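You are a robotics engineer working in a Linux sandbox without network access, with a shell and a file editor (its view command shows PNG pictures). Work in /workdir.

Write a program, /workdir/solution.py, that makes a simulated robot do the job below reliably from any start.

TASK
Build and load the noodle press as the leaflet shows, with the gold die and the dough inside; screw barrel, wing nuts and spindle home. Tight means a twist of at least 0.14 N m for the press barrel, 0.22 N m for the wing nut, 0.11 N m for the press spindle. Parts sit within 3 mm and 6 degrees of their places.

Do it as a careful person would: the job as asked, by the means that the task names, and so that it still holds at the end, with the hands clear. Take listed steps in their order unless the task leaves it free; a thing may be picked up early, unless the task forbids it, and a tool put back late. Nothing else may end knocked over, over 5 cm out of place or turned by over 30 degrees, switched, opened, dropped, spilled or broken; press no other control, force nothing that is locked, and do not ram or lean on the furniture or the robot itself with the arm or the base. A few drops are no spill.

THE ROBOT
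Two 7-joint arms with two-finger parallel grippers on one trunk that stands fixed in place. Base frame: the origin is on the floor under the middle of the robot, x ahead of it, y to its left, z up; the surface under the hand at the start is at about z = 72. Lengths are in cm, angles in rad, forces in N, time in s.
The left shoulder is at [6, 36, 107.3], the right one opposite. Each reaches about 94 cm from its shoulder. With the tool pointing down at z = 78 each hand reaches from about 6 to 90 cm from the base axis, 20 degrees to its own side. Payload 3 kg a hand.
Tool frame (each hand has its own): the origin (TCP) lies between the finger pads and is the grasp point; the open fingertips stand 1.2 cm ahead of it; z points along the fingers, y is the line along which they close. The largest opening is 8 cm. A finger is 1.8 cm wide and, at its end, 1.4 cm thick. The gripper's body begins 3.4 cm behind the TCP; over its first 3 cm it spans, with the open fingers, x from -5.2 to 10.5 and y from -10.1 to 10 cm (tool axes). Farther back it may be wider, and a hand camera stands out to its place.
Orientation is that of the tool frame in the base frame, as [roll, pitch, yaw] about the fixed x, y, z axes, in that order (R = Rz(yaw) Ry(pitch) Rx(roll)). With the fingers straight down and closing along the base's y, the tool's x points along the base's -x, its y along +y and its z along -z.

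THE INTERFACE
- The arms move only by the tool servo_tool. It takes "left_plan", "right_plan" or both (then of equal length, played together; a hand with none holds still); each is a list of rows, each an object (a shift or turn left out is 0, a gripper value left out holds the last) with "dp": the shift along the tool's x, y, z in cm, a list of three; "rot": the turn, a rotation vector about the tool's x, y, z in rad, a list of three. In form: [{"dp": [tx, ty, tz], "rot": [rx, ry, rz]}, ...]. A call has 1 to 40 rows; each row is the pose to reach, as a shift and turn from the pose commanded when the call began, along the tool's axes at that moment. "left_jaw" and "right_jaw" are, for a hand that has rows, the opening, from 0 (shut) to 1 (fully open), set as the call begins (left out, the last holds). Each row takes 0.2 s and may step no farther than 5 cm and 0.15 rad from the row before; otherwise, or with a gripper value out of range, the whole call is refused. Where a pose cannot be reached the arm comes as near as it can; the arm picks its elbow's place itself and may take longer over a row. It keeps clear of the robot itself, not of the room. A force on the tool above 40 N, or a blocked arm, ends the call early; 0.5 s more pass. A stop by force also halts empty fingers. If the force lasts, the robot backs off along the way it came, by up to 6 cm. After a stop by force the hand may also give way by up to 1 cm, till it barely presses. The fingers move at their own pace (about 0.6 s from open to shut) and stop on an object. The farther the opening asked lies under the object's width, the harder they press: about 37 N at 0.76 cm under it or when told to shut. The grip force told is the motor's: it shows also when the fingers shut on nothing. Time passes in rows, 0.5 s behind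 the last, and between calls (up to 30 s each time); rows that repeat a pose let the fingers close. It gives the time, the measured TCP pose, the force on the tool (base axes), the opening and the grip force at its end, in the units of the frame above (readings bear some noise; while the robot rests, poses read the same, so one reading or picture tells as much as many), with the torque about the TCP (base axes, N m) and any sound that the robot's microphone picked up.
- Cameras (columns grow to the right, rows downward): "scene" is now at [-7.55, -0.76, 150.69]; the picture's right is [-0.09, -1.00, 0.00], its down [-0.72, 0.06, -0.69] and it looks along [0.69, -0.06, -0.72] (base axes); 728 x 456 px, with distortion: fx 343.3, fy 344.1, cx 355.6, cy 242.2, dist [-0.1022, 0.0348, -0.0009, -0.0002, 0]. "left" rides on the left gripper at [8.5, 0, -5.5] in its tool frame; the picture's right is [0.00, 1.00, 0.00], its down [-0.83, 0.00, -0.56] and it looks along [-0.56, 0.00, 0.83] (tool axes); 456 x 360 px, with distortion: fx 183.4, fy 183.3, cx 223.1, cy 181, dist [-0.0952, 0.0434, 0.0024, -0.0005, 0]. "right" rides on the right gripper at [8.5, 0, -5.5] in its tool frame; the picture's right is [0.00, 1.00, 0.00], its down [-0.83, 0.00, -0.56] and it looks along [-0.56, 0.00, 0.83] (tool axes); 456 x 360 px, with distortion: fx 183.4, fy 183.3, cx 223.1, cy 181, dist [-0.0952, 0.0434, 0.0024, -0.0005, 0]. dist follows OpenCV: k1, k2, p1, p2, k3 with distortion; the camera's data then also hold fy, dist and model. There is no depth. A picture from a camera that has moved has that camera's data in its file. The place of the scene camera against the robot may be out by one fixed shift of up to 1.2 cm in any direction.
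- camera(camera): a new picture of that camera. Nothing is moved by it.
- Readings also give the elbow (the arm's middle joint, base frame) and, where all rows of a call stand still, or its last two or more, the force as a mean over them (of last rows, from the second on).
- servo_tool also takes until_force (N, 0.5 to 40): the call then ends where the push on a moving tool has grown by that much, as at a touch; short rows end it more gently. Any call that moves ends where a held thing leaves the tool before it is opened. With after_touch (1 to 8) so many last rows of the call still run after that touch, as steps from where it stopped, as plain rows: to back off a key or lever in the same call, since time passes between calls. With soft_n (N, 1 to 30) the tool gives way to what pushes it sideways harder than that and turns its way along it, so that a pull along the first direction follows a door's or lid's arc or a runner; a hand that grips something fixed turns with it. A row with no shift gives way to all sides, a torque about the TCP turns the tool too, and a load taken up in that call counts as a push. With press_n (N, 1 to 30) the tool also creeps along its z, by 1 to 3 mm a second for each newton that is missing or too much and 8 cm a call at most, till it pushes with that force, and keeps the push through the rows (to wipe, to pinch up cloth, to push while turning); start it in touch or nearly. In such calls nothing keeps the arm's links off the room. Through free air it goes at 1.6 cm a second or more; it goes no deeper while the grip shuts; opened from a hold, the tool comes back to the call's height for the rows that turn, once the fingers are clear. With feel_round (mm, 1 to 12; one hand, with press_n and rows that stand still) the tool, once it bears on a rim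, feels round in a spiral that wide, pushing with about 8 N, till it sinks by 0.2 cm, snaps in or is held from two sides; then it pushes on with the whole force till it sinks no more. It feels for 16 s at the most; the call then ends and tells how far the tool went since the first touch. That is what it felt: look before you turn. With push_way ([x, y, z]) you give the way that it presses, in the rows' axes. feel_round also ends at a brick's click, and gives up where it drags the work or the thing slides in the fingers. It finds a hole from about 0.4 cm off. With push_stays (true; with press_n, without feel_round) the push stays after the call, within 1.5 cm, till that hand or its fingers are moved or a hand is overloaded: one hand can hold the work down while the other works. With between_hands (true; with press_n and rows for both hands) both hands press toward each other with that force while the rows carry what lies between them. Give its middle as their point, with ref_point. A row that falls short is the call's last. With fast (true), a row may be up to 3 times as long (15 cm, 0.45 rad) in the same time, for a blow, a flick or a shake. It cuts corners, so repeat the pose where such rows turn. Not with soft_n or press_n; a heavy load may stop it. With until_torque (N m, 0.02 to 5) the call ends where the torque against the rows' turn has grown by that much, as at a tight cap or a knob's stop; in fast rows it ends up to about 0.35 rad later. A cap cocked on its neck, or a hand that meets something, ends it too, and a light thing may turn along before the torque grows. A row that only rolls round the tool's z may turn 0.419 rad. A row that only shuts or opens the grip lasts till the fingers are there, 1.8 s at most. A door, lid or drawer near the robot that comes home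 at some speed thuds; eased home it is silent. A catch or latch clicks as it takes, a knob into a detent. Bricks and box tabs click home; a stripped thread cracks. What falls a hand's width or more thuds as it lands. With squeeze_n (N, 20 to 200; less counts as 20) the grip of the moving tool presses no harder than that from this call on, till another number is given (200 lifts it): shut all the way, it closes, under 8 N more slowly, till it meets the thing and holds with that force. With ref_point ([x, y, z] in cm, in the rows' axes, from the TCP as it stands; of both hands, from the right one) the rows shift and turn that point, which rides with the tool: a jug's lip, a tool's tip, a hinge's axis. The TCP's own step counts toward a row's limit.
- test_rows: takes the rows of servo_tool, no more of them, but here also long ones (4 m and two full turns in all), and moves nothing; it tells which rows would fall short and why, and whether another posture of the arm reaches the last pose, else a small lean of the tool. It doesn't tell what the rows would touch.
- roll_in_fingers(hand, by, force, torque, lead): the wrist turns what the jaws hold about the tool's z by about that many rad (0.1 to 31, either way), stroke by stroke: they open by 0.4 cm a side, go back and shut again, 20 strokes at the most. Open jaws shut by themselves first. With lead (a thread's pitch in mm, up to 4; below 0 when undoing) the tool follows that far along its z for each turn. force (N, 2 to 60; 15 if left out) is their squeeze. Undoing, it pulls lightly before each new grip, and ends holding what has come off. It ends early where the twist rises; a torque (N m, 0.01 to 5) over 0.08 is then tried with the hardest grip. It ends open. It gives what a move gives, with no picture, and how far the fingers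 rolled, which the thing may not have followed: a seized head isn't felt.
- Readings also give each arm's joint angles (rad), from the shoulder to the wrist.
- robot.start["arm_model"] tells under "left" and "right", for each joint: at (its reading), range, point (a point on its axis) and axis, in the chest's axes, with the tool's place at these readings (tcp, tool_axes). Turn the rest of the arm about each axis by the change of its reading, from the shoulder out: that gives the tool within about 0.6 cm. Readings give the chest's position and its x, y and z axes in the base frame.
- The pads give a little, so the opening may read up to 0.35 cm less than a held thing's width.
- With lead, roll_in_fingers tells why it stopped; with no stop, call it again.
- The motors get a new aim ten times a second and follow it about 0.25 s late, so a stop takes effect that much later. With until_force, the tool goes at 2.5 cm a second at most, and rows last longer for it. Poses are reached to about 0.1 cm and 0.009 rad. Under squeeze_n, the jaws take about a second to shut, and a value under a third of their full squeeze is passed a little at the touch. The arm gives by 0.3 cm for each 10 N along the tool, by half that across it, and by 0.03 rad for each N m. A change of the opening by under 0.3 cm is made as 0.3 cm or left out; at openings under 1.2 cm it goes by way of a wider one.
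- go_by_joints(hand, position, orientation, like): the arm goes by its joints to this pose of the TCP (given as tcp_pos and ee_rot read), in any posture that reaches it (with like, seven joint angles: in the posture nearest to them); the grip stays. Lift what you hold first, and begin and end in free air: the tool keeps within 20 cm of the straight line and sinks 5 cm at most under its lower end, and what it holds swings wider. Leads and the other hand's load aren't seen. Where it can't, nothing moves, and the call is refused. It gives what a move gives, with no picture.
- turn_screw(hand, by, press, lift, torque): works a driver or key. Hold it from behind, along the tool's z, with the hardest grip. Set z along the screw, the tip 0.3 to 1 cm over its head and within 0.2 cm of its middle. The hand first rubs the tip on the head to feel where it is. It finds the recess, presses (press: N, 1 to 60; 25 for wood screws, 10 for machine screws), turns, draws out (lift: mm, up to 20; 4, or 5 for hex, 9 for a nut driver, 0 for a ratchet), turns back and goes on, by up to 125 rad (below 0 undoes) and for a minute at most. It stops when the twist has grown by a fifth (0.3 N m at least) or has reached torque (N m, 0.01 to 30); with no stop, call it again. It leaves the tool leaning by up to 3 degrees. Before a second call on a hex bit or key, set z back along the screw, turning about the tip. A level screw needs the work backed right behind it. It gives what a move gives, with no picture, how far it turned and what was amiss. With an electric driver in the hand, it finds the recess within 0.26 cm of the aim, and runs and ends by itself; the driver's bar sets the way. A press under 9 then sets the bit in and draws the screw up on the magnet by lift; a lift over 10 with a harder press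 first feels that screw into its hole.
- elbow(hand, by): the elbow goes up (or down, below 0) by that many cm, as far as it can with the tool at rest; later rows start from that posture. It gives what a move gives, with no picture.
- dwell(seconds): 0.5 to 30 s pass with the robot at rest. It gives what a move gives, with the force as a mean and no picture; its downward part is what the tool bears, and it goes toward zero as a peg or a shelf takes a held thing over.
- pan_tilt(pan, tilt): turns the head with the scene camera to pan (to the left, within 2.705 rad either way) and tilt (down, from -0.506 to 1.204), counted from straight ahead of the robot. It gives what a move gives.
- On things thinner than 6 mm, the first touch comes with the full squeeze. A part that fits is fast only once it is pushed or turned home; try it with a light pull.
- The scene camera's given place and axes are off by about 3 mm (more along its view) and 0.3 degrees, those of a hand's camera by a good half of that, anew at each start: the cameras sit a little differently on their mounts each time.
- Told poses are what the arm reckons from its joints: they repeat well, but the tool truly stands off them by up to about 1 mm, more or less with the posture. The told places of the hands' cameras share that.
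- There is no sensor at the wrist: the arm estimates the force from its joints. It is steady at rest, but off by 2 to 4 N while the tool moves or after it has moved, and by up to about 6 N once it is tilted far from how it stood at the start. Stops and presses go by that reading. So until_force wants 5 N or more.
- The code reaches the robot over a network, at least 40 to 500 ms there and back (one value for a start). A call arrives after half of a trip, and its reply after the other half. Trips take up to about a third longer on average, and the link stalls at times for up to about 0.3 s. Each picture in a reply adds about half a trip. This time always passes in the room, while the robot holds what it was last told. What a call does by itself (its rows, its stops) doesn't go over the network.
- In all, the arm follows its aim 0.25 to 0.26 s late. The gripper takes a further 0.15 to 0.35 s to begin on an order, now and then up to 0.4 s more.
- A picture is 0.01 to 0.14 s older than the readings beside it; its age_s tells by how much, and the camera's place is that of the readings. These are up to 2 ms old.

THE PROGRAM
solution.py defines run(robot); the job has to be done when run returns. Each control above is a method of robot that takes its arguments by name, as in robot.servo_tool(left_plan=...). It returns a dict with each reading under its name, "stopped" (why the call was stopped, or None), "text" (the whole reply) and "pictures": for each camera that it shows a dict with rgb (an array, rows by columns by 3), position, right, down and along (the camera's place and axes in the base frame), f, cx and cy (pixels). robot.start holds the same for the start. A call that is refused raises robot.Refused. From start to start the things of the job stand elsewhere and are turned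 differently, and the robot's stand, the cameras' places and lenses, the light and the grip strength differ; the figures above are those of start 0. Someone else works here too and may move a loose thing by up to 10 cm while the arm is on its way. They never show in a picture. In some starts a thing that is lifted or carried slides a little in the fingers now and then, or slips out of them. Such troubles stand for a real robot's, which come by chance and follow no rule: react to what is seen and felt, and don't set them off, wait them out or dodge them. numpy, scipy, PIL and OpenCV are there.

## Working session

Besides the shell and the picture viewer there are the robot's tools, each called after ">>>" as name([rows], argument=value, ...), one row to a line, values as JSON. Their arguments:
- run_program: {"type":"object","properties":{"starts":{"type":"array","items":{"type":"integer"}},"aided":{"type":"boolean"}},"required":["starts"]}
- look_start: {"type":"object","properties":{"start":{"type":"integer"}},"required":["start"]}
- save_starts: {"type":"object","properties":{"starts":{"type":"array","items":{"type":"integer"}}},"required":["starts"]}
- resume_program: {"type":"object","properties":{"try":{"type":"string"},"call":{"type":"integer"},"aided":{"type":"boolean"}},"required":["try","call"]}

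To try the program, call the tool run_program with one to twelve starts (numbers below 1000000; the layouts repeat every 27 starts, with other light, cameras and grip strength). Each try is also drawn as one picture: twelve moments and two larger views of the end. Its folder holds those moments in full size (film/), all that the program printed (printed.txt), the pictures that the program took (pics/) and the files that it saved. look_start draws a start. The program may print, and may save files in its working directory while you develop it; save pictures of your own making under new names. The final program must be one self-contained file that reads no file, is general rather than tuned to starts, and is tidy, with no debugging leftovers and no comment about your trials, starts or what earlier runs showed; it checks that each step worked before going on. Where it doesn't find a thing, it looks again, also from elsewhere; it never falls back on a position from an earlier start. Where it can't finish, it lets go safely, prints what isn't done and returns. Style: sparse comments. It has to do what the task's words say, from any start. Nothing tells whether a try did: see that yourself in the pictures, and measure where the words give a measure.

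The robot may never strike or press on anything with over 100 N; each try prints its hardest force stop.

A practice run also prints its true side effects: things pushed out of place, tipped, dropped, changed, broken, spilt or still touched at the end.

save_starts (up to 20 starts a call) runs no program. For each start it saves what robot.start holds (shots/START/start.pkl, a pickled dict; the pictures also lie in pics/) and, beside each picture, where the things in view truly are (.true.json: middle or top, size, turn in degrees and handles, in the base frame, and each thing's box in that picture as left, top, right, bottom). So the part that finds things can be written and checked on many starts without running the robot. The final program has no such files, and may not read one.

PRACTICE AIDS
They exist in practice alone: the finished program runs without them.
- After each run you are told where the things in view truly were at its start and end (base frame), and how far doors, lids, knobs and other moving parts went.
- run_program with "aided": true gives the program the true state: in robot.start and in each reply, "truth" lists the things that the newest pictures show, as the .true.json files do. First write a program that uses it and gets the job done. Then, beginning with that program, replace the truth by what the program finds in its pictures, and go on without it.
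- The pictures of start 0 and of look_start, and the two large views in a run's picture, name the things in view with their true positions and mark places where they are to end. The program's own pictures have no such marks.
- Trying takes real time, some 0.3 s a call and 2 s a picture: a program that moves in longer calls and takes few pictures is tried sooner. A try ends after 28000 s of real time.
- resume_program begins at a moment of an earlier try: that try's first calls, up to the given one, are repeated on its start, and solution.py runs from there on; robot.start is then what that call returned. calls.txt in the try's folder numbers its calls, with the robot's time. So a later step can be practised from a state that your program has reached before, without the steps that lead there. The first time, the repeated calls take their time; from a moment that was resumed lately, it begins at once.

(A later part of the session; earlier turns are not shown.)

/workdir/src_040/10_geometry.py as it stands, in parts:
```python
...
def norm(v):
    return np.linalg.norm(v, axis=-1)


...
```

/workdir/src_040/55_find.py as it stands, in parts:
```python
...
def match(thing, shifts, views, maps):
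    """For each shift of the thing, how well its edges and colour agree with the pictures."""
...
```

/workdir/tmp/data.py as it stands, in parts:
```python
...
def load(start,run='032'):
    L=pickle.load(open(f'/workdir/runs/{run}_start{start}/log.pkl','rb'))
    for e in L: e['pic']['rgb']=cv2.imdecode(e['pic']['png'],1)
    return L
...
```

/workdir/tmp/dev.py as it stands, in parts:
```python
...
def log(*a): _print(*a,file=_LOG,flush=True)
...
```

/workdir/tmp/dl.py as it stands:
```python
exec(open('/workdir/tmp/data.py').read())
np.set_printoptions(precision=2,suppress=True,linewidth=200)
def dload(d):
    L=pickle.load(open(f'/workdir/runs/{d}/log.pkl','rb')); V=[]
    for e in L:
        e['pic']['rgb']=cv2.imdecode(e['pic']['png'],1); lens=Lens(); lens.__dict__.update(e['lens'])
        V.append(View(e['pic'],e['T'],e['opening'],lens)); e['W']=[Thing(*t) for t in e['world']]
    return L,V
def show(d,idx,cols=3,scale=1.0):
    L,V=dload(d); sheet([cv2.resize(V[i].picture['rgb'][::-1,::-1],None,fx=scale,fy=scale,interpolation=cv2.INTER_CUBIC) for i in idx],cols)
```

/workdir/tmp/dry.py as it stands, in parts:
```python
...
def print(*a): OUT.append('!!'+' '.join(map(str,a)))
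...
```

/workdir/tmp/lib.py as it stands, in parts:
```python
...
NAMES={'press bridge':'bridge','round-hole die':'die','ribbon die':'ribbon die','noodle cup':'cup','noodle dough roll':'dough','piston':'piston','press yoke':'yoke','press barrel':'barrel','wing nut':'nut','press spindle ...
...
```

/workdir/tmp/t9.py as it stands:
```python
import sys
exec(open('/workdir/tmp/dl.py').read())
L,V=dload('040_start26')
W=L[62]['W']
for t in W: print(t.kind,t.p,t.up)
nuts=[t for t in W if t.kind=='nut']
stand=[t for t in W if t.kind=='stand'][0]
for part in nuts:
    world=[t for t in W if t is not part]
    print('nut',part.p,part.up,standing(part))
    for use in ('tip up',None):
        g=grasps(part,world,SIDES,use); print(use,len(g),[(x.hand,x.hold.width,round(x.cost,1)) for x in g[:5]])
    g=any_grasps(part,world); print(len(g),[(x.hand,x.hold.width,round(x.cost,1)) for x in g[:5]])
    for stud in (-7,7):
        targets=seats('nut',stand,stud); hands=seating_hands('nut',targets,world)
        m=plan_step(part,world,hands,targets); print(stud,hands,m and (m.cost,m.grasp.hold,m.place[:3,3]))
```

```bash
cd /workdir && cat tmp/data.py | head -30; time python3 tmp/t9.py; cat tmp/dry.py
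```

```text
exec(open('/workdir/tmp/lib.py').read())
def load(start,run='032'):
    L=pickle.load(open(f'/workdir/runs/{run}_start{start}/log.pkl','rb'))
    for e in L: e['pic']['rgb']=cv2.imdecode(e['pic']['png'],1)
    return L
def all_truth(L):
    seen=[]
    for e in L:
        for t in e['truth']:
            if (t['name'] in NAMES or 'leaflet' in t['name']) and not any(o['name']==t['name'] and (t['name']!='wing nut' or np.allclose(o['centre'],t['centre'],atol=1)) for o in seen): seen.append(t)
    return seen
def sheet(ims,cols,path='/workdir/tmp/v.png'):
    h=max(i.shape[0] for i in ims); w=max(i.shape[1] for i in ims)
    rows=-(-len(ims)//cols); S=np.zeros((rows*h,cols*w,3),np.uint8)
    for k,i in enumerate(ims): S[k//cols*h:k//cols*h+i.shape[0],k%cols*w:k%cols*w+i.shape[1]]=i
    cv2.imwrite(path,S[...,::-1])

def views_of(L):
    lens={h:Lens() for h in SIDES}
    V=[View(e['pic'],e['T'],e['opening'],lens[e['hand']]) for e in L]
    for h in SIDES: calibrate([v for v in V[:8] if v.lens is lens[h]])
    return V,lens
def crop(v,things,centre=None,half=None,size=300,draw=True,col=(255,0,255),world=None):
    t=things[0]
    c=v.project((t.p if centre is None else centre)[None])[0]
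    if half is None: half=np.abs(v.project(carry(t.T,t.shape.corners))-c).max()*1.25+3
    k=size/2/half
    M=np.array([[-k,0,size/2+k*c[0]],[0,-k,size/2+k*c[1]]])
    im=cv2.warpAffine(v.picture['rgb'],M,(size,size),flags=cv2.INTER_CUBIC)
    if draw:
board [72.97 -8.03 72.6 ] [-0. -0.  1.]
rails [77.99 13.47 72.6 ] [-0. -0.  1.]
block [ 82.45 -34.04  72.6 ] [-0. -0.  1.]
leaflet [ 95. -17.  72.] [0. 0. 1.]
stand [ 77.44 -10.82  72.6 ] [-0. -0.  1.]
cup [ 77.44 -10.82  75.4 ] [-0.  0.  1.]
bridge [ 77.44 -10.82  80.  ] [0. 0. 1.]
die [ 77.44 -10.82  80.7 ] [-0. -0.  1.]
barrel [ 77.44 -10.82  83.1 ] [-0.  0.  1.]
dough [ 77.44 -10.82  82.8 ] [-0.  0.  1.]
piston [ 77.44 -10.82  85.9 ] [-0. -0.  1.]
yoke [ 77.44 -10.82  88.8 ] [-0. -0.  1.]
spindle [ 76.18 -47.89  73.93] [0. 1. 0.]
ribbon die [63.98 16.96 73.1 ] [-0.  0.  1.]
nut [59.14  3.61 73.4 ] [-0.02  1.    0.01]
nut [63.43 -1.56 73.3 ] [ 0.    0.84 -0.54]
nut [59.14  3.61 73.4 ] [-0.02  1.    0.01] False
tip up 3 [('left', 3.7, np.float64(5.5)), ('left', 3.7, np.float64(8.0)), ('left', 3.7, np.float64(18.8))]
None 42 [('right', 1.56, np.float64(1.6)), ('right', 1.56, np.float64(1.6)), ('left', 1.56, np.float64(1.6)), ('left', 1.56, np.float64(1.6)), ('right', 1.56, np.float64(3.0))]
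42 [('right', 1.56, np.float64(1.6)), ('right', 1.56, np.float64(1.6)), ('left', 1.56, np.float64(1.6)), ('left', 1.56, np.float64(1.6)), ('right', 1.56, np.float64(3.0))]
-7 ['right'] (np.float64(21.149592424486766), Hold(axis=array([1., 0., 0.]), anchor=(0, 0, 0.75), rise=0.0, width=3.7, opening=5.2, use='tip up', cost=3, pinch=False, frail=True), array([60.18,  5.53, 74.77]))
7 ['right'] (np.float64(21.149592424486766), Hold(axis=array([1., 0., 0.]), anchor=(0, 0, 0.75), rise=0.0, width=3.7, opening=5.2, use='tip up', cost=3, pinch=False, frail=True), array([60.18,  5.53, 74.77]))
nut [63.43 -1.56 73.3 ] [ 0.    0.84 -0.54] False
tip up 6 [('right', 3.7, np.float64(10.3)), ('left', 3.7, np.float64(10.3)), ('right', 3.7, np.float64(12.3)), ('left', 3.7, np.float64(12.3)), ('right', 3.7, np.float64(21.6))]
None 37 [('right', 1.56, np.float64(9.3)), ('left', 1.56, np.float64(9.3)), ('right', 1.56, np.float64(10.6)), ('right', 1.56, np.float64(10.6)), ('right', 1.56, np.float64(10.6))]
37 [('right', 1.56, np.float64(9.3)), ('left', 1.56, np.float64(9.3)), ('right', 1.56, np.float64(10.6)), ('right', 1.56, np.float64(10.6)), ('right', 1.56, np.float64(10.6))]
-7 ['right'] None
7 ['right'] None
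# kinematic dry run of the whole logic on true layouts
import sys,time,traceback
exec(open('/workdir/tmp/data.py').read())
np.set_printoptions(precision=1,suppress=True,linewidth=200)
OUT=[]
def fmt(T): return '(%.0f,%.0f)'%(T[0,3],T[1,3])
def note(tag,kind,value,thing=None,*more):
    if tag=='move': OUT.append('%s%s:%s%.0f%s'%(kind,fmt(thing.T),more[0][0],value,'' if more[2] is False else '>(%.0f,%.0f)'%tuple(more[2][:2])))
    if tag=='shift': OUT.append('SHIFT%s'%more[-1][:2])
    if tag=='sweep': OUT.append('[%.1f]'%(value-more[0]))
class Refused(Exception): pass
class Fake:
    Refused=Refused
    def __init__(s):
        s.T={'left':tool([57.5,18.6,104.2],0.),'right':tool([55,-26,104.3],0.)}; s.o={'left':8,'right':8}; s.t=0; s.tw=0; s.roll={h:posture(h,s.T[h])[1] for h in s.T}; s.start=s.reply(); s.tw=0
    def reply(s):
        r=dict(stopped=None,time=s.t)
        for h,T in s.T.items():
            r.update({h+'_tcp_pos':T[:3,3].copy(),h+'_ee_rot':Rotation.from_matrix(T[:3,:3]).as_euler('xyz'),h+'_opening':s.o[h],h+'_grasp_force':20,h+'_contact_force':[0,0,0],h+'_ft_torque':[0,0,s.tw],h+'_joint angles':[0]*6+[float(posture(h,T)[1])]})
        return r
    def servo_tool(s,**k):
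        for h in s.T:
            if h+'_plan' in k:
                rows=k[h+'_plan']; assert 1<=len(rows)<=40,len(rows)
                P=pose([r['dp'] for r in rows],turn(np.array([r['rot'] for r in rows]))); Q=np.concatenate([np.eye(4)[None],P]); d=inv(Q[:-1])@Q[1:]
                w=rotvec(d); only=(norm(d[:,:3,3])<1e-6)&(norm(w[:,:2])<1e-6)
                if (norm(d[:,:3,3])>5).any() or (norm(w)>np.where(only,0.419,0.15)).any(): OUT.append('REFUSED %.2f %.2f'%(norm(d[:,:3,3]).max(),norm(w).max()))
                sp=posture(h,s.T[h]@P)[0].min()
                if sp<-0.6: OUT.append('reach%.1f'%sp)
                s.tw=1.0*(len(rows)==1 and abs(rows[0]['rot'][2]-0.03)<1e-6)
                s.T[h]=s.T[h]@P[-1]; s.t+=0.8+0.2*len(rows)
                if h+'_jaw' in k: s.o[h]=8*k[h+'_jaw'] or WIDTH[0]
        return s.reply()
WIDTH=[1]
def drag_nearer(cell,bar):
    pl=plan_drag(bar,cell.obstacles(bar)); OUT.append('DRAG %s'%(pl and (pl[0],pl[1][0,:3,3],pl[1][0,:3,2],pl[1][-5,:3,3],pl[1][-1,:3,3]),))
    if not pl: return False
    h=cell.hands[pl[0]]; h.go(shifted(pl[1][0],4*Z),0); h.line(pl[1][0]); h.play(pl[1]); h.rise(5)
    hole=min(carry(bar.T,np.array([[-7,0,0],[7,0,0.]])),key=lambda p:norm(p-pl[1][0,:3,3])); piv=bar.p-(hole-bar.p)*.6
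    for d in np.diff(pl[1][:,:3,3],axis=0): hole=hole+d; piv=hole+unit(across(piv-hole,Z))*11.2
    c=hole+(piv-hole)*7/11.2; bar.T=pose([*c[:2],72.6])@spin(np.arctan2(*(hole-piv)[1::-1])); OUT.append('%s %.0f'%(bar.p,np.degrees(heading(bar.T)))); return True
_routes=routes; _route=Hand.route; import os
def route(s,goal,world):
    t0=time.time(); r=_route(s,goal,world)
    if s.load and os.environ.get('R') and len(r)>4:
        p=np.vstack([s.p,r[:,:3,3]]); c=[0]+[i for i in range(1,len(p)) if norm(p[i]-p[i-1])<1e-6 and (i==1 or norm(p[i-1]-p[i-2])>1e-6)]+[len(p)-1]
        OUT.append('\n    <%s n%d %.1fs>'%(' '.join('%.0f,%.0f,%.0f'%tuple(p[i]) for i in c),len(r),time.time()-t0))
    return r
Hand.route=route
_grip=grip
def pinch_dough(hand,s): hand.set_jaw(2.78)
def grip(cell,part,grasp): WIDTH[0]=grasp.hold.width; return _grip(cell,part,grasp)
Hand.look=lambda s:None
Cell.locate=lambda s,part,views,within:(part,1)
Cell.follow_stand=lambda *a,**k:1
rating=lambda *a:1
class FV:
    def __init__(s,h): s.eye=carry(h.T,CAMERA[None])[0]
Hand.look=lambda s:FV(s)
Cell.follow_load=lambda *a:1
sits_right=lambda *a:True
fit=lambda t,*a,**k:Fit(t,1,100)
def survey(s):
    if s.stand: raise SystemError('survey')
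    s.overview_=[h.go(aimed(np.array([*LOOKOUTS[h.name][-1][:2],105]),0,.33),8) for h in sorted(s.hands.values(),key=lambda h:h.name)]
    s.fixed=[t for t in W if t.kind in FIXED[:4]]; s.stand=[t for t in W if t.kind=='stand'][0]; s.home=s.stand.T.copy(); s.loose=[t for t in W if t.kind not in FIXED]; C[0]=s
Cell.survey=survey
_print=print
def print(*a): OUT.append('!!'+' '.join(map(str,a)))
C=[None]
def layout(s):
    L=[]
    for f in glob.glob(f'/workdir/shots/{s}/pics/000_*.true.json'):
        T=json.load(open(f)); L.append(dict(truth=T['things'] if isinstance(T,dict) else T))
    for f in glob.glob(f'/workdir/runs/03[012]_start{s+27}/log.pkl'): L+=pickle.load(open(f,'rb'))[:8]
    L=all_truth(L); exec(open('/workdir/tmp/truthcell.py').read(),globals())
    return from_truth(L)
if __name__=='__main__':
  for s in (map(int,sys.argv[1:]) if sys.argv[1:] else range(27)):
    W=layout(s); OUT.clear(); t0=time.time(); r=Fake()
    try: run(r)
    except Exception as e: OUT.append('EXC '+traceback.format_exc()[-500:] if not isinstance(e,SystemError) else 'needs survey')
    _print(s,'y0 %.0f'%C[0].home[1,3],'off',(C[0].stand.p-C[0].home[:3,3])[:2],'%.0fdeg'%np.degrees(heading(C[0].stand.T)-heading(C[0].home)),'%.0fs cpu %.0fs'%(r.t,time.time()-t0),' '.join(OUT),flush=True)
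real	0m20.642s
user	0m19.906s
sys	0m0.302s
```

```bash
cd /workdir && cat > tmp/slips.py <<'EOF'
import glob,re,pickle,sys
exec(open('/workdir/tmp/data.py').read())
for f in sorted(sum([glob.glob('runs/%s_start*/log.txt'%r) for r in sys.argv[1:]],[])):
    L=open(f).read().split('\n'); P=None; cur=None
    for i,l in enumerate(L):
        m=re.search(r' move (\w+) \S+ (\[.*?\]) t(\d+) .*? hold\(\((.*?)\), ([\d.]+), \'(.*?)\'\) (.*)',l)
        if m: cur=m
        if l.startswith('!!') and re.search('slipped|not in the fingers|not in its place',l):
            nxt=next((x for x in L[i+1:] if re.match(r'\s*\d+ #',x)),None)
            if not nxt: continue
            v=int(re.search(r' v(\d+) ',nxt)[1]); kind=re.search(r'the (\w+) (slipped|is not)',l)[1]
            if P is None:
                try: P=pickle.load(open(f[:-3]+'pkl','rb'))
                except Exception: break
            e=P[v]; at=e['T'][:3,3]
            T=[t for q in P[v:v+12] for t in q['truth'] if NAMES.get(t['name'])==kind]
            t=min(T[:2],key=lambda t:norm(np.array(t['centre'])-at)) if T else None
            st=[T for k,T in e['world'] if k=='stand'][0]
            print(f[5:16].ljust(12),kind.ljust(8),'from',cur[2],'t'+cur[3],cur[5],cur[6].ljust(6),'seat' if cur[7]=='False' else 'move','hand at',at.round(0),'->',t and (t['centre'],t['tilt'],t['yaw']),'stand',st[:2,3].round(0))
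EOF
python3 tmp/slips.py 036 037 038 039 040 | grep -v "^0[0-9]*_start[0-9/l]* *nut"
```

```text
036_start33  die      from [68.49 11.62 73.1 ] t0 3.6 seat   seat hand at [69. 12. 94.] -> ([69.8, 11.7, 73.1], 0, -77.0) stand [77. -3.]
036_start33  die      from [62.99  0.13 73.1 ] t0 3.6 seat   seat hand at [74. -2. 94.] -> ([69.8, -1.9, 73.1], 0, -91.0) stand [77. -3.]
036_start4/  dough    from [ 73.03 -31.43  74.2 ] t0 2.78 seat   seat hand at [ 73. -32.  79.] -> ([73.1, -31.6, 74.2], 0, 115.0) stand [76. -9.]
036_start4/  dough    from [ 72.99 -31.64  74.2 ] t0 2.78 seat   seat hand at [ 73. -32.  79.] -> ([73.1, -31.6, 74.2], 0, 115.0) stand [76. -9.]
036_start4/  dough    from [ 72.95 -31.62  74.2 ] t0 2.78 seat   seat hand at [ 73. -32.  79.] -> ([73.0, -31.6, 74.2], 0, 116.0) stand [76. -9.]
036_start4/  dough    from [ 72.87 -31.64  74.2 ] t0 2.78 seat   seat hand at [ 73. -32.  80.] -> ([72.9, -31.6, 74.2], 0, 115.0) stand [76. -9.]
036_start4/  dough    from [ 72.74 -31.63  74.2 ] t0 2.78 seat   seat hand at [ 73. -32.  79.] -> ([72.8, -31.6, 74.2], 0, 116.0) stand [76. -9.]
036_start4/  dough    from [ 72.67 -31.62  74.2 ] t0 2.78 seat   seat hand at [ 73. -32.  79.] -> ([72.7, -31.6, 74.2], 0, 115.0) stand [76. -9.]
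039_start1/  dough    from [ 56.15 -14.29  73.6 ] t0 2.78 seat   seat hand at [ 56. -14.  79.] -> ([56.1, -14.3, 78.2], 0, -69.0) stand [77. -6.]
039_start1/  dough    from [ 56.14 -14.24  73.6 ] t0 2.78 seat   seat hand at [ 56. -14.  79.] -> ([56.2, -14.3, 78.1], 0, -71.0) stand [77. -6.]
039_start1/  dough    from [ 56.21 -14.18  73.6 ] t0 2.78 seat   seat hand at [ 56. -14.  79.] -> ([56.2, -14.3, 78.0], 0, -71.0) stand [77. -6.]
039_start16  bridge   from [82.01 13.46 74.57] t0 5.8        move hand at [62. -5. 87.] -> ([61.9, -4.9, 73.4], 0, -90.0) stand [77. -9.]
039_start16  barrel   from [ 80.15 -39.25  75.5 ] t0 4.0 seat   seat hand at [ 80. -39.  89.] -> ([80.2, -39.4, 75.5], 0, -173.0) stand [77. -9.]
039_start16  dough    from [ 68.99 -19.    74.2 ] t0 2.78 seat   seat hand at [ 69. -19.  79.] -> ([68.9, -19.2, 78.7], 1, 43.0) stand [ 77. -10.]
039_start17  cup      from [ 64.05 -31.06  74.4 ] t0 5.5 seat   seat hand at [ 64. -31.  91.] -> ([64.0, -30.9, 74.4], 0, -67.0) stand [77. -9.]
039_start17  bridge   from [82.   13.51 74.59] t0 5.8        move hand at [65. -1. 87.] -> ([65.7, -0.8, 74.2], 5, 57.0) stand [77. -9.]
039_start17  dough    from [ 60.81 -15.88  74.2 ] t0 2.78 seat   seat hand at [77. -9. 90.] -> ([60.8, -15.9, 74.2], 0, 173.0) stand [ 77. -10.]
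039_start17  spindle  from [ 82.42 -34.01  75.97] t1 4.2 seat   seat hand at [ 82. -34.  94.] -> ([82.4, -34.0, 75.9], 0, 117.0) stand [ 77. -10.]
039_start19  yoke     from [72.99 18.57 74.37] t0 3.0 seat   seat hand at [73. 21. 96.] -> ([72.9, 18.4, 74.4], 0, -90.0) stand [76. -3.]
039_start33  spindle  from [ 74.88 -29.19  74.53] t90 4.2 tip up move hand at [ 74. -27.  88.] -> ([74.2, -29.9, 74.0], 74, -171.0) stand [77. -3.]
039_start8/  barrel   from [ 61.03 -24.52  75.5 ] t0 4.0 seat   seat hand at [ 61. -25.  89.] -> ([60.2, -24.9, 75.5], 0, -78.0) stand [77. -2.]
039_start8/  yoke     from [86.04 17.74 72.62] t0 3.0        move hand at [78. 24. 91.] -> ([89.0, 21.8, 72.6], 180, 101.0) stand [77. -2.]
039_start8/  yoke     from [64.93 14.03 73.09] t0 3.0 seat   seat hand at [ 66. -42.  98.] -> ([84.6, -4.0, 73.2], 180, 63.0) stand [76. -1.]
040_start13  yoke     from [ 61.72 -18.92  73.22] t0 3.0 seat   seat hand at [ 62. -19.  85.] -> ([61.8, -18.9, 73.2], 0, 90.0) stand [77. -3.]
040_start22  die      from [63.12 16.06 73.1 ] t0 3.6 seat   seat hand at [ 70. -18.  89.] -> ([76.2, -1.3, 80.7], 0, 150.0) stand [76. -1.]
040_start23  spindle  from [ 63.04 -20.66  74.53] t90 4.2 tip up move hand at [ 63. -26.  88.] -> ([60.0, -27.8, 73.9], 71, 108.0) stand [77. -3.]
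040_start23  spindle  from [ 59.61 -27.86  74.44] t79 4.2 tip up move hand at [ 75. -29.  89.] -> ([74.6, -21.0, 75.7], 180, 170.0) stand [77. -3.]
040_start25  bridge   from [81.96 18.47 74.54] t0 1.75 seat   seat hand at [80. 19. 86.] -> ([82.0, 18.4, 74.6], 0, -90.0) stand [78. -3.]
040_start3/  bridge   from [81.95 18.56 74.67] t0 1.75 seat   seat hand at [75. -3. 97.] -> ([73.1, 7.3, 74.8], 0, -95.0) stand [77. -3.]
040_start5/  yoke     from [63.19 10.12 73.81] t5 3.0 seat   move hand at [62.  1. 84.] -> ([61.7, 0.7, 73.2], 0, 90.0) stand [75. -6.]
040_start7/  yoke     from [65.34  4.12 73.18] t0 3.0 seat   seat hand at [65.  4. 90.] -> ([65.4, 4.2, 73.2], 0, 102.0) stand [ 76. -11.]
040_start7/  yoke     from [65.44  4.25 73.17] t0 3.0 seat   seat hand at [66.  2. 97.] -> ([75.5, -10.1, 87.9], 9, 79.0) stand [ 77. -10.]
040_start8/  bridge   from [81.93 23.46 74.61] t0 1.75 seat   seat hand at [80. 24. 91.] -> ([81.9, 23.6, 74.6], 0, -90.0) stand [77. -2.]
```

```bash
cd /workdir && grep -v "stroke\|more screw\|survey\|again\|out of reach\|elbow" runs/039_start8/log.txt | tail -40 | cut -c1-200; for f in runs/03[6-9]_start* runs/040_start*; do grep -H "seated yoke" $f/log.txt | cut -c1-150; done 2>/dev/null | grep -v " t0 y[-0-9]* \[" 
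```

```text
1745 #624 v158 look yoke 0.78 [86.04 17.66 72.46] t0 y-86.3 ERR [-0.06 -0.14 -0.14] t0 y94
1750 #627 v159 look yoke 0.89 [86.04 17.67 72.6 ] t0 y-86.4 ERR [-0.06 -0.13 -0.  ] t0 y94
1750 #627 v159 both yoke 0.85 [86.04 17.74 72.62] t0 y-86.4 ERR [-0.06 -0.06  0.02] t0 y94
1750 #627 v159 move yoke 26.78 [86.04 17.74 72.62] t0 y-86.4 left hold((-7, 0, 0), 3.0, '') [65.57 21.22 74.74]
1762 #630 v159 grip yoke 2.94 26.70 [0.01 0.   0.07]
   > stop: stopped in row 6 (left hand): the held thing left the tool; the commanded pose is now the measured one
!! yoke: the yoke slipped in the fingers
1769 #635 v160 lost yoke 0.12 [84.9  19.83 74.22] t0 y-107.6 ERR [-4.1  -1.97  1.62] t180 y101 [np.float64(0.11709499589814923), np.float64(-0.20830783093947838), np.float64(-0.20528740926497013)]
1776 #639 v162 closely yoke 0.89 [88.94 21.7  72.6 ] t0 y-78.8 ERR [-0.06 -0.1  -0.  ] t180 y101
== yoke at call 639
1784 #641 v163 drag yoke 0.96 [88.97 21.73 72.58] t0 y-78.5 ERR [-0.03 -0.07 -0.02] t180 y101
1795 #643 v163 hook yoke -0.11 [-0.2, -0.1, 1.9]
   > stop: stopped in row 17 (left hand): the force on the tool passed its limit at 40 N (the readings are from after the stop); the commanded pose is now the measured one
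1800 #644 v163 hooked yoke -0.41 [0.5, -1.7, 5.2]
1807 #649 v165 closely yoke 0.93 [85.81 23.05 72.57] t0 y-85.5 ERR [-0.09 -0.05 -0.03] t180 y95
1813 #651 v166 look yoke 0.88 [85.81 23.04 72.58] t0 y-85.3 ERR [-0.09 -0.06 -0.02] t180 y95
1816 #653 v167 look yoke 0.82 [85.82 23.   72.59] t0 y-85.3 ERR [-0.08 -0.1  -0.01] t180 y95
1816 #653 v167 both yoke 0.85 [85.82 23.02 72.59] t0 y-85.3 ERR [-0.08 -0.08 -0.01] t180 y95
1816 #653 v167 move yoke 18.44 [85.82 23.02 72.59] t0 y-85.3 left hold((-2.5, 0, 0), 3.0, 'seat') [65.57 16.22 74.75]
1827 #656 v167 grip yoke 2.94 27.20 [ 0.02 -0.07  0.05]
1846 #665 v168 look yoke 1.06 [64.93 14.04 73.05] t0 y-86.8 ERR [-0.17  0.04 -0.15] t180 y94
1849 #667 v169 look yoke 1.06 [64.94 14.03 73.1 ] t0 y-86.9 ERR [-0.16  0.03 -0.1 ] t180 y94
1849 #667 v169 both yoke 1.06 [64.93 14.03 73.09] t0 y-86.9 ERR [-0.17  0.03 -0.11] t180 y94
1849 #667 v169 move yoke 0.13 [64.93 14.03 73.09] t0 y-86.9 right hold((0, 0, 0), 3.0, 'seat') False
1860 #670 v169 grip yoke 2.99 26.80 [-0.05 -0.05 -0.  ]
1865 #673 v170 held yoke 0.79 [76.56 -2.07 93.57] t0 y-102.8 ERR [-0.14  0.03 -0.13] t180 y78 94.07 [ 0.05  0.05 -0.03] 0.92
1865 #673 v170 stand stand 0.00 [76.63 -2.07 72.6 ] t0 y-102.4 ERR [1.93 0.43] t0 y82 0.00
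1874 #677 v170 lower yoke -0.20 [76.63 -2.06 88.6 ] t1 y-102.5 [2.0, 0.3, -0.8]
1878 #680 v171 stand stand 0.25 [76.16 -1.88 72.58] t0 y-101.0 ERR [1.46 0.62] t0 y82 115.54
1878 #680 v171 seated yoke 0.06 [75.67 -2.17 88.72] t2 y-102.4 ERR [-8.93  1.83 15.52] t180 y63 [-0.49 -0.29 -0.08]
1884 #684 v173 stand stand 0.26 [75.62 -1.14 72.6 ] t0 y-99.5 ERR [0.92 1.36] t0 y82 176.93
1884 #684 v173 seated yoke -0.08 [76.33 -1.05 88.89] t1 y-102.8 ERR [-8.27  2.95 15.69] t180 y63 [0.71 0.09 0.09]
1884 #685 v174 lost yoke 0.43 [82.7  -5.29 75.16] t95 y-117.6 ERR [-1.9  -1.29  1.96] t180 y63 [np.float64(0.42807857871113864), np.float64(-0.004343672151871286), np.float64(-0.0030091730944347417)]
1893 #689 v176 closely yoke 0.00
!! yoke: the yoke is not in its place
== yoke at call 728
!! yoke: there is no way to take the yoke
== yoke at call 729
!! yoke: there is no way to take the yoke
!! Not done: yoke, nut, nut, spindle
runs/039_start8/log.txt:1878 #680 v171 seated yoke 0.06 [75.67 -2.17 88.72] t2 y-102.4 ERR [-8.93  1.83 15.52] t180 y63 [-0.49 -0.29 -0.08]
runs/039_start8/log.txt:1884 #684 v173 seated yoke -0.08 [76.33 -1.05 88.89] t1 y-102.8 ERR [-8.27  2.95 15.69] t180 y63 [0.71 0.09 0.09]
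runs/040_start7/log.txt: 639 #335 v71 seated yoke 0.32 [ 76.82 -10.42  88.65] t3 y-88.9 ERR [ 0.82 -0.22  0.65] t8 y83 [-0.32 -0.12 -0.15]
runs/040_start7/log.txt: 644 #339 v73 seated yoke 0.35 [ 76.84 -10.52  89.03] t1 y-88.6 ERR [ 0.84 -0.32  1.03] t8 y83 [-0.28 -0.23  0.23]
```

```bash
cd /workdir && grep -v "stroke\|more screw\|survey\|again\|elbow" runs/040_start7/log.txt | cut -c1-230 | head -150
```

```text
  17 #18 v7 board board 0.89 [72.84 -8.04 72.6 ] t0 ERR [-0.16 -0.04 -1.1 ] t0
  51 #20 v8 stand stand 0.70 [77.52 -7.98 72.67] t0 y-90.1 ERR [0.02 0.02] t0 y-90 218.02
  63 #26 v8 shift stand 1.27 [-3.0, 7.4, 14.2] [-0.1   0.75  0.08] [-2.12 -4.05  0.  ]
   > ['right hand out of reach, approached as far as the arm can: row 1']
  71 #33 v10 stand stand 0.65 [ 75.8  -11.05  72.68] t0 y-86.4 ERR [0.   0.05] t0 y-86 722.45
  79 #35 v11 stand stand 0.66 [ 75.74 -11.14  72.61] t0 y-86.2 ERR [-0.06 -0.04] t0 y-86 241.04
   > stop: stopped in row 4 (right hand): the held thing left the tool; the commanded pose is now the measured one
  90 #41 v11 shift stand 0.00 [-10.8, -1.0, 28.9] [0.27 0.4  1.61] [ 0.04 -1.91  0.  ]
  97 #47 v13 stand stand 0.64 [ 77.23 -13.93  72.7 ] t0 y-99.1 ERR [0.03 0.07] t0 y-99 672.73
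 104 #49 v14 stand stand 0.73 [ 77.24 -13.99  72.64] t0 y-98.9 ERR [0.04 0.01] t0 y-99 207.89
 114 #55 v14 shift stand 1.29 [2.8, 6.7, -4.0] [0.09 0.53 0.61] [-2.    0.05  0.  ]
 121 #61 v16 stand stand 0.63 [ 76.33 -12.81  72.64] t0 y-91.1 ERR [ 0.03 -0.01] t0 y-91 674.36
   > ['right hand out of reach, approached as far as the arm can: row 1']
 128 #64 v17 look nut 0.57 [89.67 -9.26 72.82] t90 ERR [-0.03  0.04  0.02] t90 y-167
   > stop: stopped in row 3 (right hand): the arm was blocked; the commanded pose is now the measured one
!! preparation: the arm was stopped: stopped in row 3 (right hand): the arm was blocked; the commanded pose is now the measured one
 134 #68 v18 look nut 0.56 [89.73 -9.25 72.82] t90 ERR [0.03 0.05 0.02] t90 y-167
   > stop: stopped in row 4 (right hand): the arm was blocked (hand on something outside); the commanded pose is now the measured one
!! preparation: the arm was stopped: stopped in row 4 (right hand): the arm was blocked (hand on something outside); the commanded pose is now the measured one
 140 #72 v19 look nut 0.55 [89.71 -9.24 72.82] t90 ERR [0.01 0.06 0.02] t90 y-167
   > stop: stopped in row 4 (right hand): the arm was blocked (hand on something outside); the commanded pose is now the measured one
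!! preparation: the arm was stopped: stopped in row 4 (right hand): the arm was blocked (hand on something outside); the commanded pose is now the measured one
 164 #92 v27 board board 0.96 [72.87 -8.04 72.6 ] t0 ERR [-0.13 -0.04 -1.1 ] t0
 164 #92 v27 stand stand 0.63 [ 76.18 -12.88  72.6 ] t0 y-91.1 ERR [-0.12  0.02] t0 y-91 1855.60
   > ['right hand out of reach, approached as far as the arm can: row 1']
 206 #97 v28 look nut 0.61 [89.72 -9.24 72.82] t90 ERR [0.02 0.06 0.02] t90 y-167
 208 #99 v29 both nut 0.58 [89.74 -9.26 72.82] t90 ERR [0.04 0.04 0.02] t90 y-167 0.60 0.56
 208 #99 v29 move nut 25.49 [89.74 -9.26 72.82] t90 right hold((0, 0, -0.25), 1.56, '') [ 62.9  -11.47  74.21]
 215 #102 v29 grip nut 1.08 26.10 [0.06 0.09 0.26]
 241 #112 v30 stand stand 0.72 [ 76.31 -12.87  72.65] t0 y-91.1 ERR [0.01 0.03] t0 y-91 214.19
 251 #118 v30 shift stand 1.27 [4.8, 6.8, -3.0] [0.15 0.54 0.82] [ 0.03  1.06 -0.  ]
 258 #124 v32 stand stand 0.65 [ 76.59 -10.57  72.72] t0 y-91.0 ERR [-0.01  0.03] t0 y-91 677.65
== cup at call 124
 266 #127 v33 look cup 1.04 [ 63.37 -40.61  74.49] t12 ERR [-0.13  0.09  0.19] t12
 268 #129 v34 both cup 1.00 [ 63.38 -40.63  74.43] t12 ERR [-0.12  0.07  0.13] t12 1.05 0.99
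 268 #129 v34 move cup 1.68 [ 63.38 -40.63  74.43] t12 right hold((0, 0, 0), 5.5, 'seat') [ 68.09 -31.22  75.45]
 276 #132 v34 grip cup 5.58 18.20 [-0.02  0.    0.04]
   > ['right hand out of reach, approached as far as the arm can: row 1']
 286 #140 v35 look cup 0.99 [ 68.04 -31.32  74.4 ] t0 ERR [-0.16 -0.02  0.  ] t0
 288 #142 v36 both cup 0.95 [ 68.05 -31.34  74.4 ] t0 ERR [-0.15 -0.04  0.  ] t0 0.99 0.90
 288 #142 v36 move cup 0.75 [ 68.05 -31.34  74.4 ] t0 right hold((0, 0, 0), 5.5, 'seat') False
 295 #145 v36 grip cup 5.58 17.90 [ 0.01 -0.   -0.04]
 301 #148 v37 held cup 0.52 [ 76.67 -10.57  77.93] t0 ERR [-0.13  0.03  0.03] t0 162.09 [-0.   -0.03 -0.06] 0.96
 301 #148 v37 stand stand 0.67 [ 76.46 -10.62  72.71] t0 y-91.1 ERR [-0.14 -0.02] t0 y-91 270.14
 306 #152 v37 lower cup 0.08 [ 76.46 -10.64  75.48] t0 [1.4, -0.8, 2.6]
 308 #155 v38 stand stand 0.73 [ 76.45 -10.62  72.72] t0 y-91.0 ERR [-0.15 -0.02] t0 y-91 317.81
 308 #155 v38 seated cup 0.90 [ 76.43 -10.64  75.45] t0 ERR [-0.17  0.06  0.05] t0 [-0.02 -0.02  0.05]
== bridge at call 155
 316 #158 v39 look bridge 1.01 [82.02 13.41 74.6 ] t0 y-90.2 ERR [ 0.02 -0.09  0.  ] t0 y-90
 319 #160 v40 both bridge 1.02 [82.01 13.41 74.6 ] t0 y-90.2 ERR [ 0.01 -0.09  0.  ] t0 y-90 1.01 1.03
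 319 #160 v40 move bridge 17.27 [82.01 13.41 74.6 ] t0 y-90.2 left hold((0, 0, 0), 5.8, '') [ 64.21 -22.51  74.05]
 326 #163 v40 grip bridge 5.79 25.70 [-0.02 -0.06 -0.02]
 346 #171 v41 look bridge 1.02 [ 63.98 -22.37  73.41] t0 y-75.3 ERR [-0.12  0.03  0.01] t0 y-75
 349 #173 v42 both bridge 1.02 [ 64.01 -22.36  73.39] t0 y-75.4 ERR [-0.09  0.04 -0.01] t0 y-75 1.02 1.02
 349 #173 v42 move bridge 0.00 [ 64.01 -22.36  73.39] t0 y-75.4 right hold((0, -2.03, 0), 1.75, 'seat') False
 356 #176 v42 grip bridge 1.78 25.70 [ 0.04 -0.01 -0.  ]
   > ['right hand out of reach, approached as far as the arm can: row 1']
 364 #180 v43 held bridge 0.71 [ 76.51 -10.58  93.87] t1 y89.4 ERR [ 0.01  0.02 -0.03] t0 y89 156.64 [-0.08 -0.05  0.01] 0.92
 364 #180 v43 stand stand 0.96 [ 76.57 -10.64  72.6 ] t0 y-90.9 ERR [-0.03 -0.04] t0 y-91 25.75
 370 #184 v43 lower bridge 6.57 [ 76.59 -10.61  86.57] t0 y89.3 [0.6, 0.0, -2.3]
 383 #185 v43 felt bridge -0.03 [ 76.63 -10.58  79.97] t0 y89.7 [ 0.07  0.08 -0.03] [-1.1, -1.6, 1.1]
 386 #188 v44 stand stand 0.66 [ 76.6  -10.58  72.65] t0 y-91.0 ERR [-0.    0.02] t0 y-91 183.87
 386 #188 v44 seated bridge 0.89 [ 76.61 -10.6   79.94] t0 y89.2 ERR [ 0.01 -0.   -0.06] t0 y89 [ 0.01 -0.02 -0.06]
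== die at call 188
 388 #190 v45 look die 0.85 [62.62 -3.77 73.1 ] t0 ERR [-0.08 -0.07  0.  ] t0
 390 #192 v46 both die 0.88 [62.65 -3.79 73.1 ] t0 ERR [-0.05 -0.09  0.  ] t0 0.84 0.93
 390 #192 v46 move die 1.50 [62.65 -3.79 73.1 ] t0 right hold((0, 0, 0), 3.6, 'seat') False
 397 #195 v46 grip die 3.48 25.90 [ 0.    0.03 -0.08]
 402 #198 v47 held die 0.62 [ 76.6  -10.61  83.25] t2 ERR [-0.   -0.01  0.05] t0 40.45 [-0.03 -0.04 -0.01] 0.65
 402 #198 v47 stand stand 0.76 [ 76.45 -10.66  72.62] t0 y-91.1 ERR [-0.15 -0.06] t0 y-91 163.60
 407 #202 v47 lower die 0.34 [ 76.49 -10.61  81.04] t0 [-1.1, -1.7, 3.3]
 409 #205 v48 stand stand 0.66 [ 76.44 -10.65  72.68] t0 y-91.0 ERR [-0.16 -0.05] t0 y-91 215.38
 409 #205 v48 seated die 1.00 [ 76.5  -10.57  80.83] t1 ERR [-0.1   0.03  0.13] t0 [0.06 0.08 0.13]
== barrel at call 205
 413 #207 v49 look barrel 0.93 [ 84.69 -24.15  75.5 ] t0 ERR [-0.11 -0.05  0.  ] t0
 415 #209 v50 both barrel 0.90 [ 84.72 -24.17  75.5 ] t0 ERR [-0.08 -0.07  0.  ] t0 0.91 0.88
 415 #209 v50 move barrel 5.09 [ 84.72 -24.17  75.5 ] t0 right hold((0, 0, 0), 4.0, 'seat') False
 423 #212 v50 grip barrel 4.06 26.30 [0.02 0.02 0.02]
 429 #215 v51 held barrel 0.66 [ 76.55 -10.58  86.24] t0 ERR [-0.05  0.02  0.04] t0 154.09 [-0.1  -0.   -0.07] 0.72
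 429 #215 v51 stand stand 0.61 [ 76.53 -10.59  72.64] t0 y-91.0 ERR [-0.07  0.01] t0 y-91 220.34
 433 #217 v51 lower barrel 0.61 [ 76.53 -10.61  83.7 ] t0 [1.6, 1.1, 1.9]
 433 #217 v51 sweep barrel 2.70 0.40
 498 #251 v52 stand stand 0.66 [ 76.61 -10.51  72.65] t0 y-91.0 ERR [0.01 0.09] t0 y-91 204.18
 498 #251 v52 seated barrel 0.62 [ 76.62 -10.53  83.21] t0 ERR [0.02 0.07 0.01] t0 [ 0.   -0.02  0.11]
== dough at call 251
 504 #254 v53 look dough 0.94 [ 58.41 -31.25  74.2 ] t0 ERR [-0.09  0.05  0.  ] t0
 506 #256 v54 both dough 0.91 [ 58.44 -31.29  74.2 ] t0 ERR [-0.06  0.01  0.  ] t0 0.94 0.88
 506 #256 v54 move dough 0.00 [ 58.44 -31.29  74.2 ] t0 right hold((0, 0, 0), 2.78, 'seat') False
 515 #262 v54 pinch dough 2.82 2.85 1.40 0.70 1.40
 515 #262 v54 grip dough 2.85 1.40 [ 0.02 -0.09  0.04]
 517 #264 v55 held dough 0.56 [ 58.34 -31.39  78.71] t7 ERR [-0.06 -0.19  0.01] t0 41.74 [-0.15 -0.05  0.  ] 0.70
 520 #266 v56 held dough 0.55 [ 76.51 -10.41  89.52] t1 ERR [ 0.01 -0.11  0.02] t7 44.02 [0.04 0.01 0.09] 0.41
 520 #266 v56 stand stand 0.62 [ 76.45 -10.59  72.7 ] t0 y-91.1 ERR [-0.15  0.01] t0 y-91 183.02
 525 #270 v56 lower dough 3.78 [ 76.45 -10.62  86.58] t0 [2.2, 1.7, 3.2]
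 527 #273 v57 stand stand 0.65 [ 76.43 -10.58  72.67] t0 y-91.1 ERR [-0.17  0.02] t0 y-91 162.62
 527 #273 v57 bore dough 0.13 7
== piston at call 273
 530 #275 v58 look piston 0.85 [ 56.49 -19.76  73.79] t11 ERR [-0.11 -0.06 -0.01] t14
 532 #277 v59 both piston 0.87 [ 56.44 -19.75  73.93] t13 ERR [-0.16 -0.05  0.13] t14 0.87 0.92
 532 #277 v59 move piston 1.16 [ 56.44 -19.75  73.93] t13 right hold((0, 0, 0), 1.68, 'seat') [ 62.91 -19.61  75.55]
 538 #280 v59 grip piston 1.68 26.10 [-0.01 -0.03  0.01]
 547 #287 v60 look piston 0.92 [ 62.85 -19.6   74.1 ] t0 ERR [-0.15  0.    0.  ] t0
 549 #289 v61 both piston 0.91 [ 62.88 -19.63  74.1 ] t0 ERR [-0.12 -0.03  0.  ] t0 0.91 0.90
 549 #289 v61 move piston 2.25 [ 62.88 -19.63  74.1 ] t0 right hold((0, 0, 0), 1.68, 'seat') False
 556 #292 v61 grip piston 1.69 25.90 [ 0.11  0.03 -0.01]
 560 #295 v62 held piston 0.47 [ 76.61 -10.73  89.04] t3 ERR [ 0.11 -0.13 -0.06] t1 62.62 [-0.22 -0.03  0.55] 0.90
 560 #295 v62 stand stand 0.67 [ 76.45 -10.66  72.64] t0 y-91.0 ERR [-0.15 -0.06] t0 y-91 219.75
 561 #297 v63 held piston 0.52 [ 76.42 -10.59  89.48] t8 ERR [ 0.12 -0.09 -0.12] t3 61.73 [ 0.06  0.   -0.01] 0.88
 561 #297 v63 stand stand 0.66 [ 76.43 -10.61  72.63] t0 y-91.0 ERR [-0.17 -0.01] t0 y-91 226.58
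 565 #299 v63 lower piston 0.26 [ 76.44 -10.63  86.16] t0 [3.8, -0.9, 4.8]
 568 #302 v64 stand stand 0.65 [ 76.45 -10.65  72.58] t0 y-91.1 ERR [-0.15 -0.05] t0 y-91 227.95
 568 #302 v64 seated piston 0.56 [ 76.4  -10.55  85.98] t1 ERR [-0.1  -0.05 -0.22] t10 [-0.05  0.1   0.08]
== yoke at call 302
   > ['right hand out of reach, approached as far as the arm can: row 1']
 572 #305 v65 look yoke 1.07 [65.33  4.09 73.11] t0 y-78.8 ERR [ 0.03 -0.01 -0.09] t0 y101
 574 #307 v66 both yoke 1.05 [65.34  4.12 73.18] t0 y-78.8 ERR [ 0.04  0.02 -0.02] t0 y101 1.06 1.04
 574 #307 v66 move yoke 0.10 [65.34  4.12 73.18] t0 y-78.8 right hold((0, 0, 0), 3.0, 'seat') False
 582 #310 v66 grip yoke 2.99 26.30 [0.01 0.   0.03]
   > stop: stopped in row 6 (right hand): the held thing left the tool; the commanded pose is now the measured one
   > ['heard: thud']
!! yoke: the yoke slipped in the fingers
 587 #315 v67 lost yoke 1.06 [65.47  4.2  73.12] t0 y-78.5 ERR [ 0.07  0.   -0.08] t0 y102 [np.float64(1.0631874133113868), np.float64(0.9629596840941045), np.float64(0.963132587907357)]
== yoke at call 315
 589 #317 v68 look yoke 1.08 [65.47  4.25 73.15] t0 y-78.5 ERR [ 0.07  0.05 -0.05] t0 y102
 592 #319 v69 both yoke 1.06 [65.44  4.25 73.17] t0 y-78.5 ERR [ 0.04  0.05 -0.03] t0 y102 1.07 1.04
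 592 #319 v69 move yoke 0.02 [65.44  4.25 73.17] t0 y-78.5 right hold((0, 0, 0), 3.0, 'seat') False
 599 #322 v69 grip yoke 2.99 26.40 [-0.06 -0.03  0.02]
 604 #325 v70 held yoke 0.85 [ 76.5  -10.61  93.55] t0 y-91.2 ERR [-0.   -0.01  0.05] t0 y89 95.46 [ 0.01 -0.04 -0.04] 0.95
 604 #325 v70 stand stand 0.39 [ 76.45 -10.68  72.6 ] t0 y-92.5 ERR [-0.65 -0.38] t0 y-88 22.95
 608 #329 v70 lower yoke 2.71 [ 76.5  -10.66  91.51] t0 y-92.4 [2.1, 1.4, 1.8]
 615 #330 v70 felt yoke 1.84 [ 76.6  -10.17  90.64] t4 y-92.6 [0.14 0.57 1.84] [3.0, 2.0, 0.1]
 616 #331 v70 lower yoke 1.82 [ 76.61 -10.16  90.62] t3 y-92.6 [1.8, -0.5, 1.9]
 637 #332 v70 felt yoke -0.50 [ 76.01 -10.26  88.3 ] t4 y-97.0 [-0.59 -0.1  -0.5 ] [2.7, 0.8, 2.5]
 639 #335 v71 stand stand 0.78 [ 77.13 -10.3   72.65] t0 y-87.9 ERR [0.03 0.  ] t0 y-88 110.25
 639 #335 v71 seated yoke 0.32 [ 76.82 -10.42  88.65] t3 y-88.9 ERR [ 0.82 -0.22  0.65] t8 y83 [-0.32 -0.12 -0.15]
 644 #339 v73 stand stand 0.66 [ 77.12 -10.3   72.61] t0 y-88.0 ERR [0.02 0.  ] t0 y-88 144.83
 644 #339 v73 seated yoke 0.35 [ 76.84 -10.52  89.03] t1 y-88.6 ERR [ 0.84 -0.32  1.03] t8 y83 [-0.28 -0.23  0.23]
 644 #340 v74 lost yoke 0.62 [69.92 -9.55 74.52] t0 y-93.6 ERR [ -6.08   0.65 -13.48] t8 y83 [np.float64(0.623993967389104), np.float64(0.5649271136896087), np.float64(0.5754263857253274)]
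!! yoke: the yoke is not in its place
== yoke at call 341
   > stop: stopped in row 2 (right hand): the force on the tool passed its limit at 51 N (the readings are from after the stop); the commanded pose is now the measured one
!! yoke: the arm was stopped: stopped in row 2 (right hand): the force on the tool passed its limit at 51 N (the readings are from after the stop); the commanded pose is now the measured one
 675 #362 v82 board board 0.96 [72.86 -8.08 72.6 ] t0 ERR [-0.14 -0.08 -1.1 ] t0
 675 #362 v82 stand stand 0.52 [ 77.   -10.31  72.59] t0 y-88.0 ERR [-0.1  -0.01] t0 y-88 957.66
   > ['right hand out of reach, approached as far as the arm can: row 1']
   > ['right hand out of reach, approached as far as the arm can: row 1']
 715 #370 v84 closely yoke 0.00
   > ['right hand out of reach, approached as far as the arm can: row 1']
   > ['right hand out of reach, approached as far as the arm can: row 1']
 722 #376 v86 closely yoke 0.00
```

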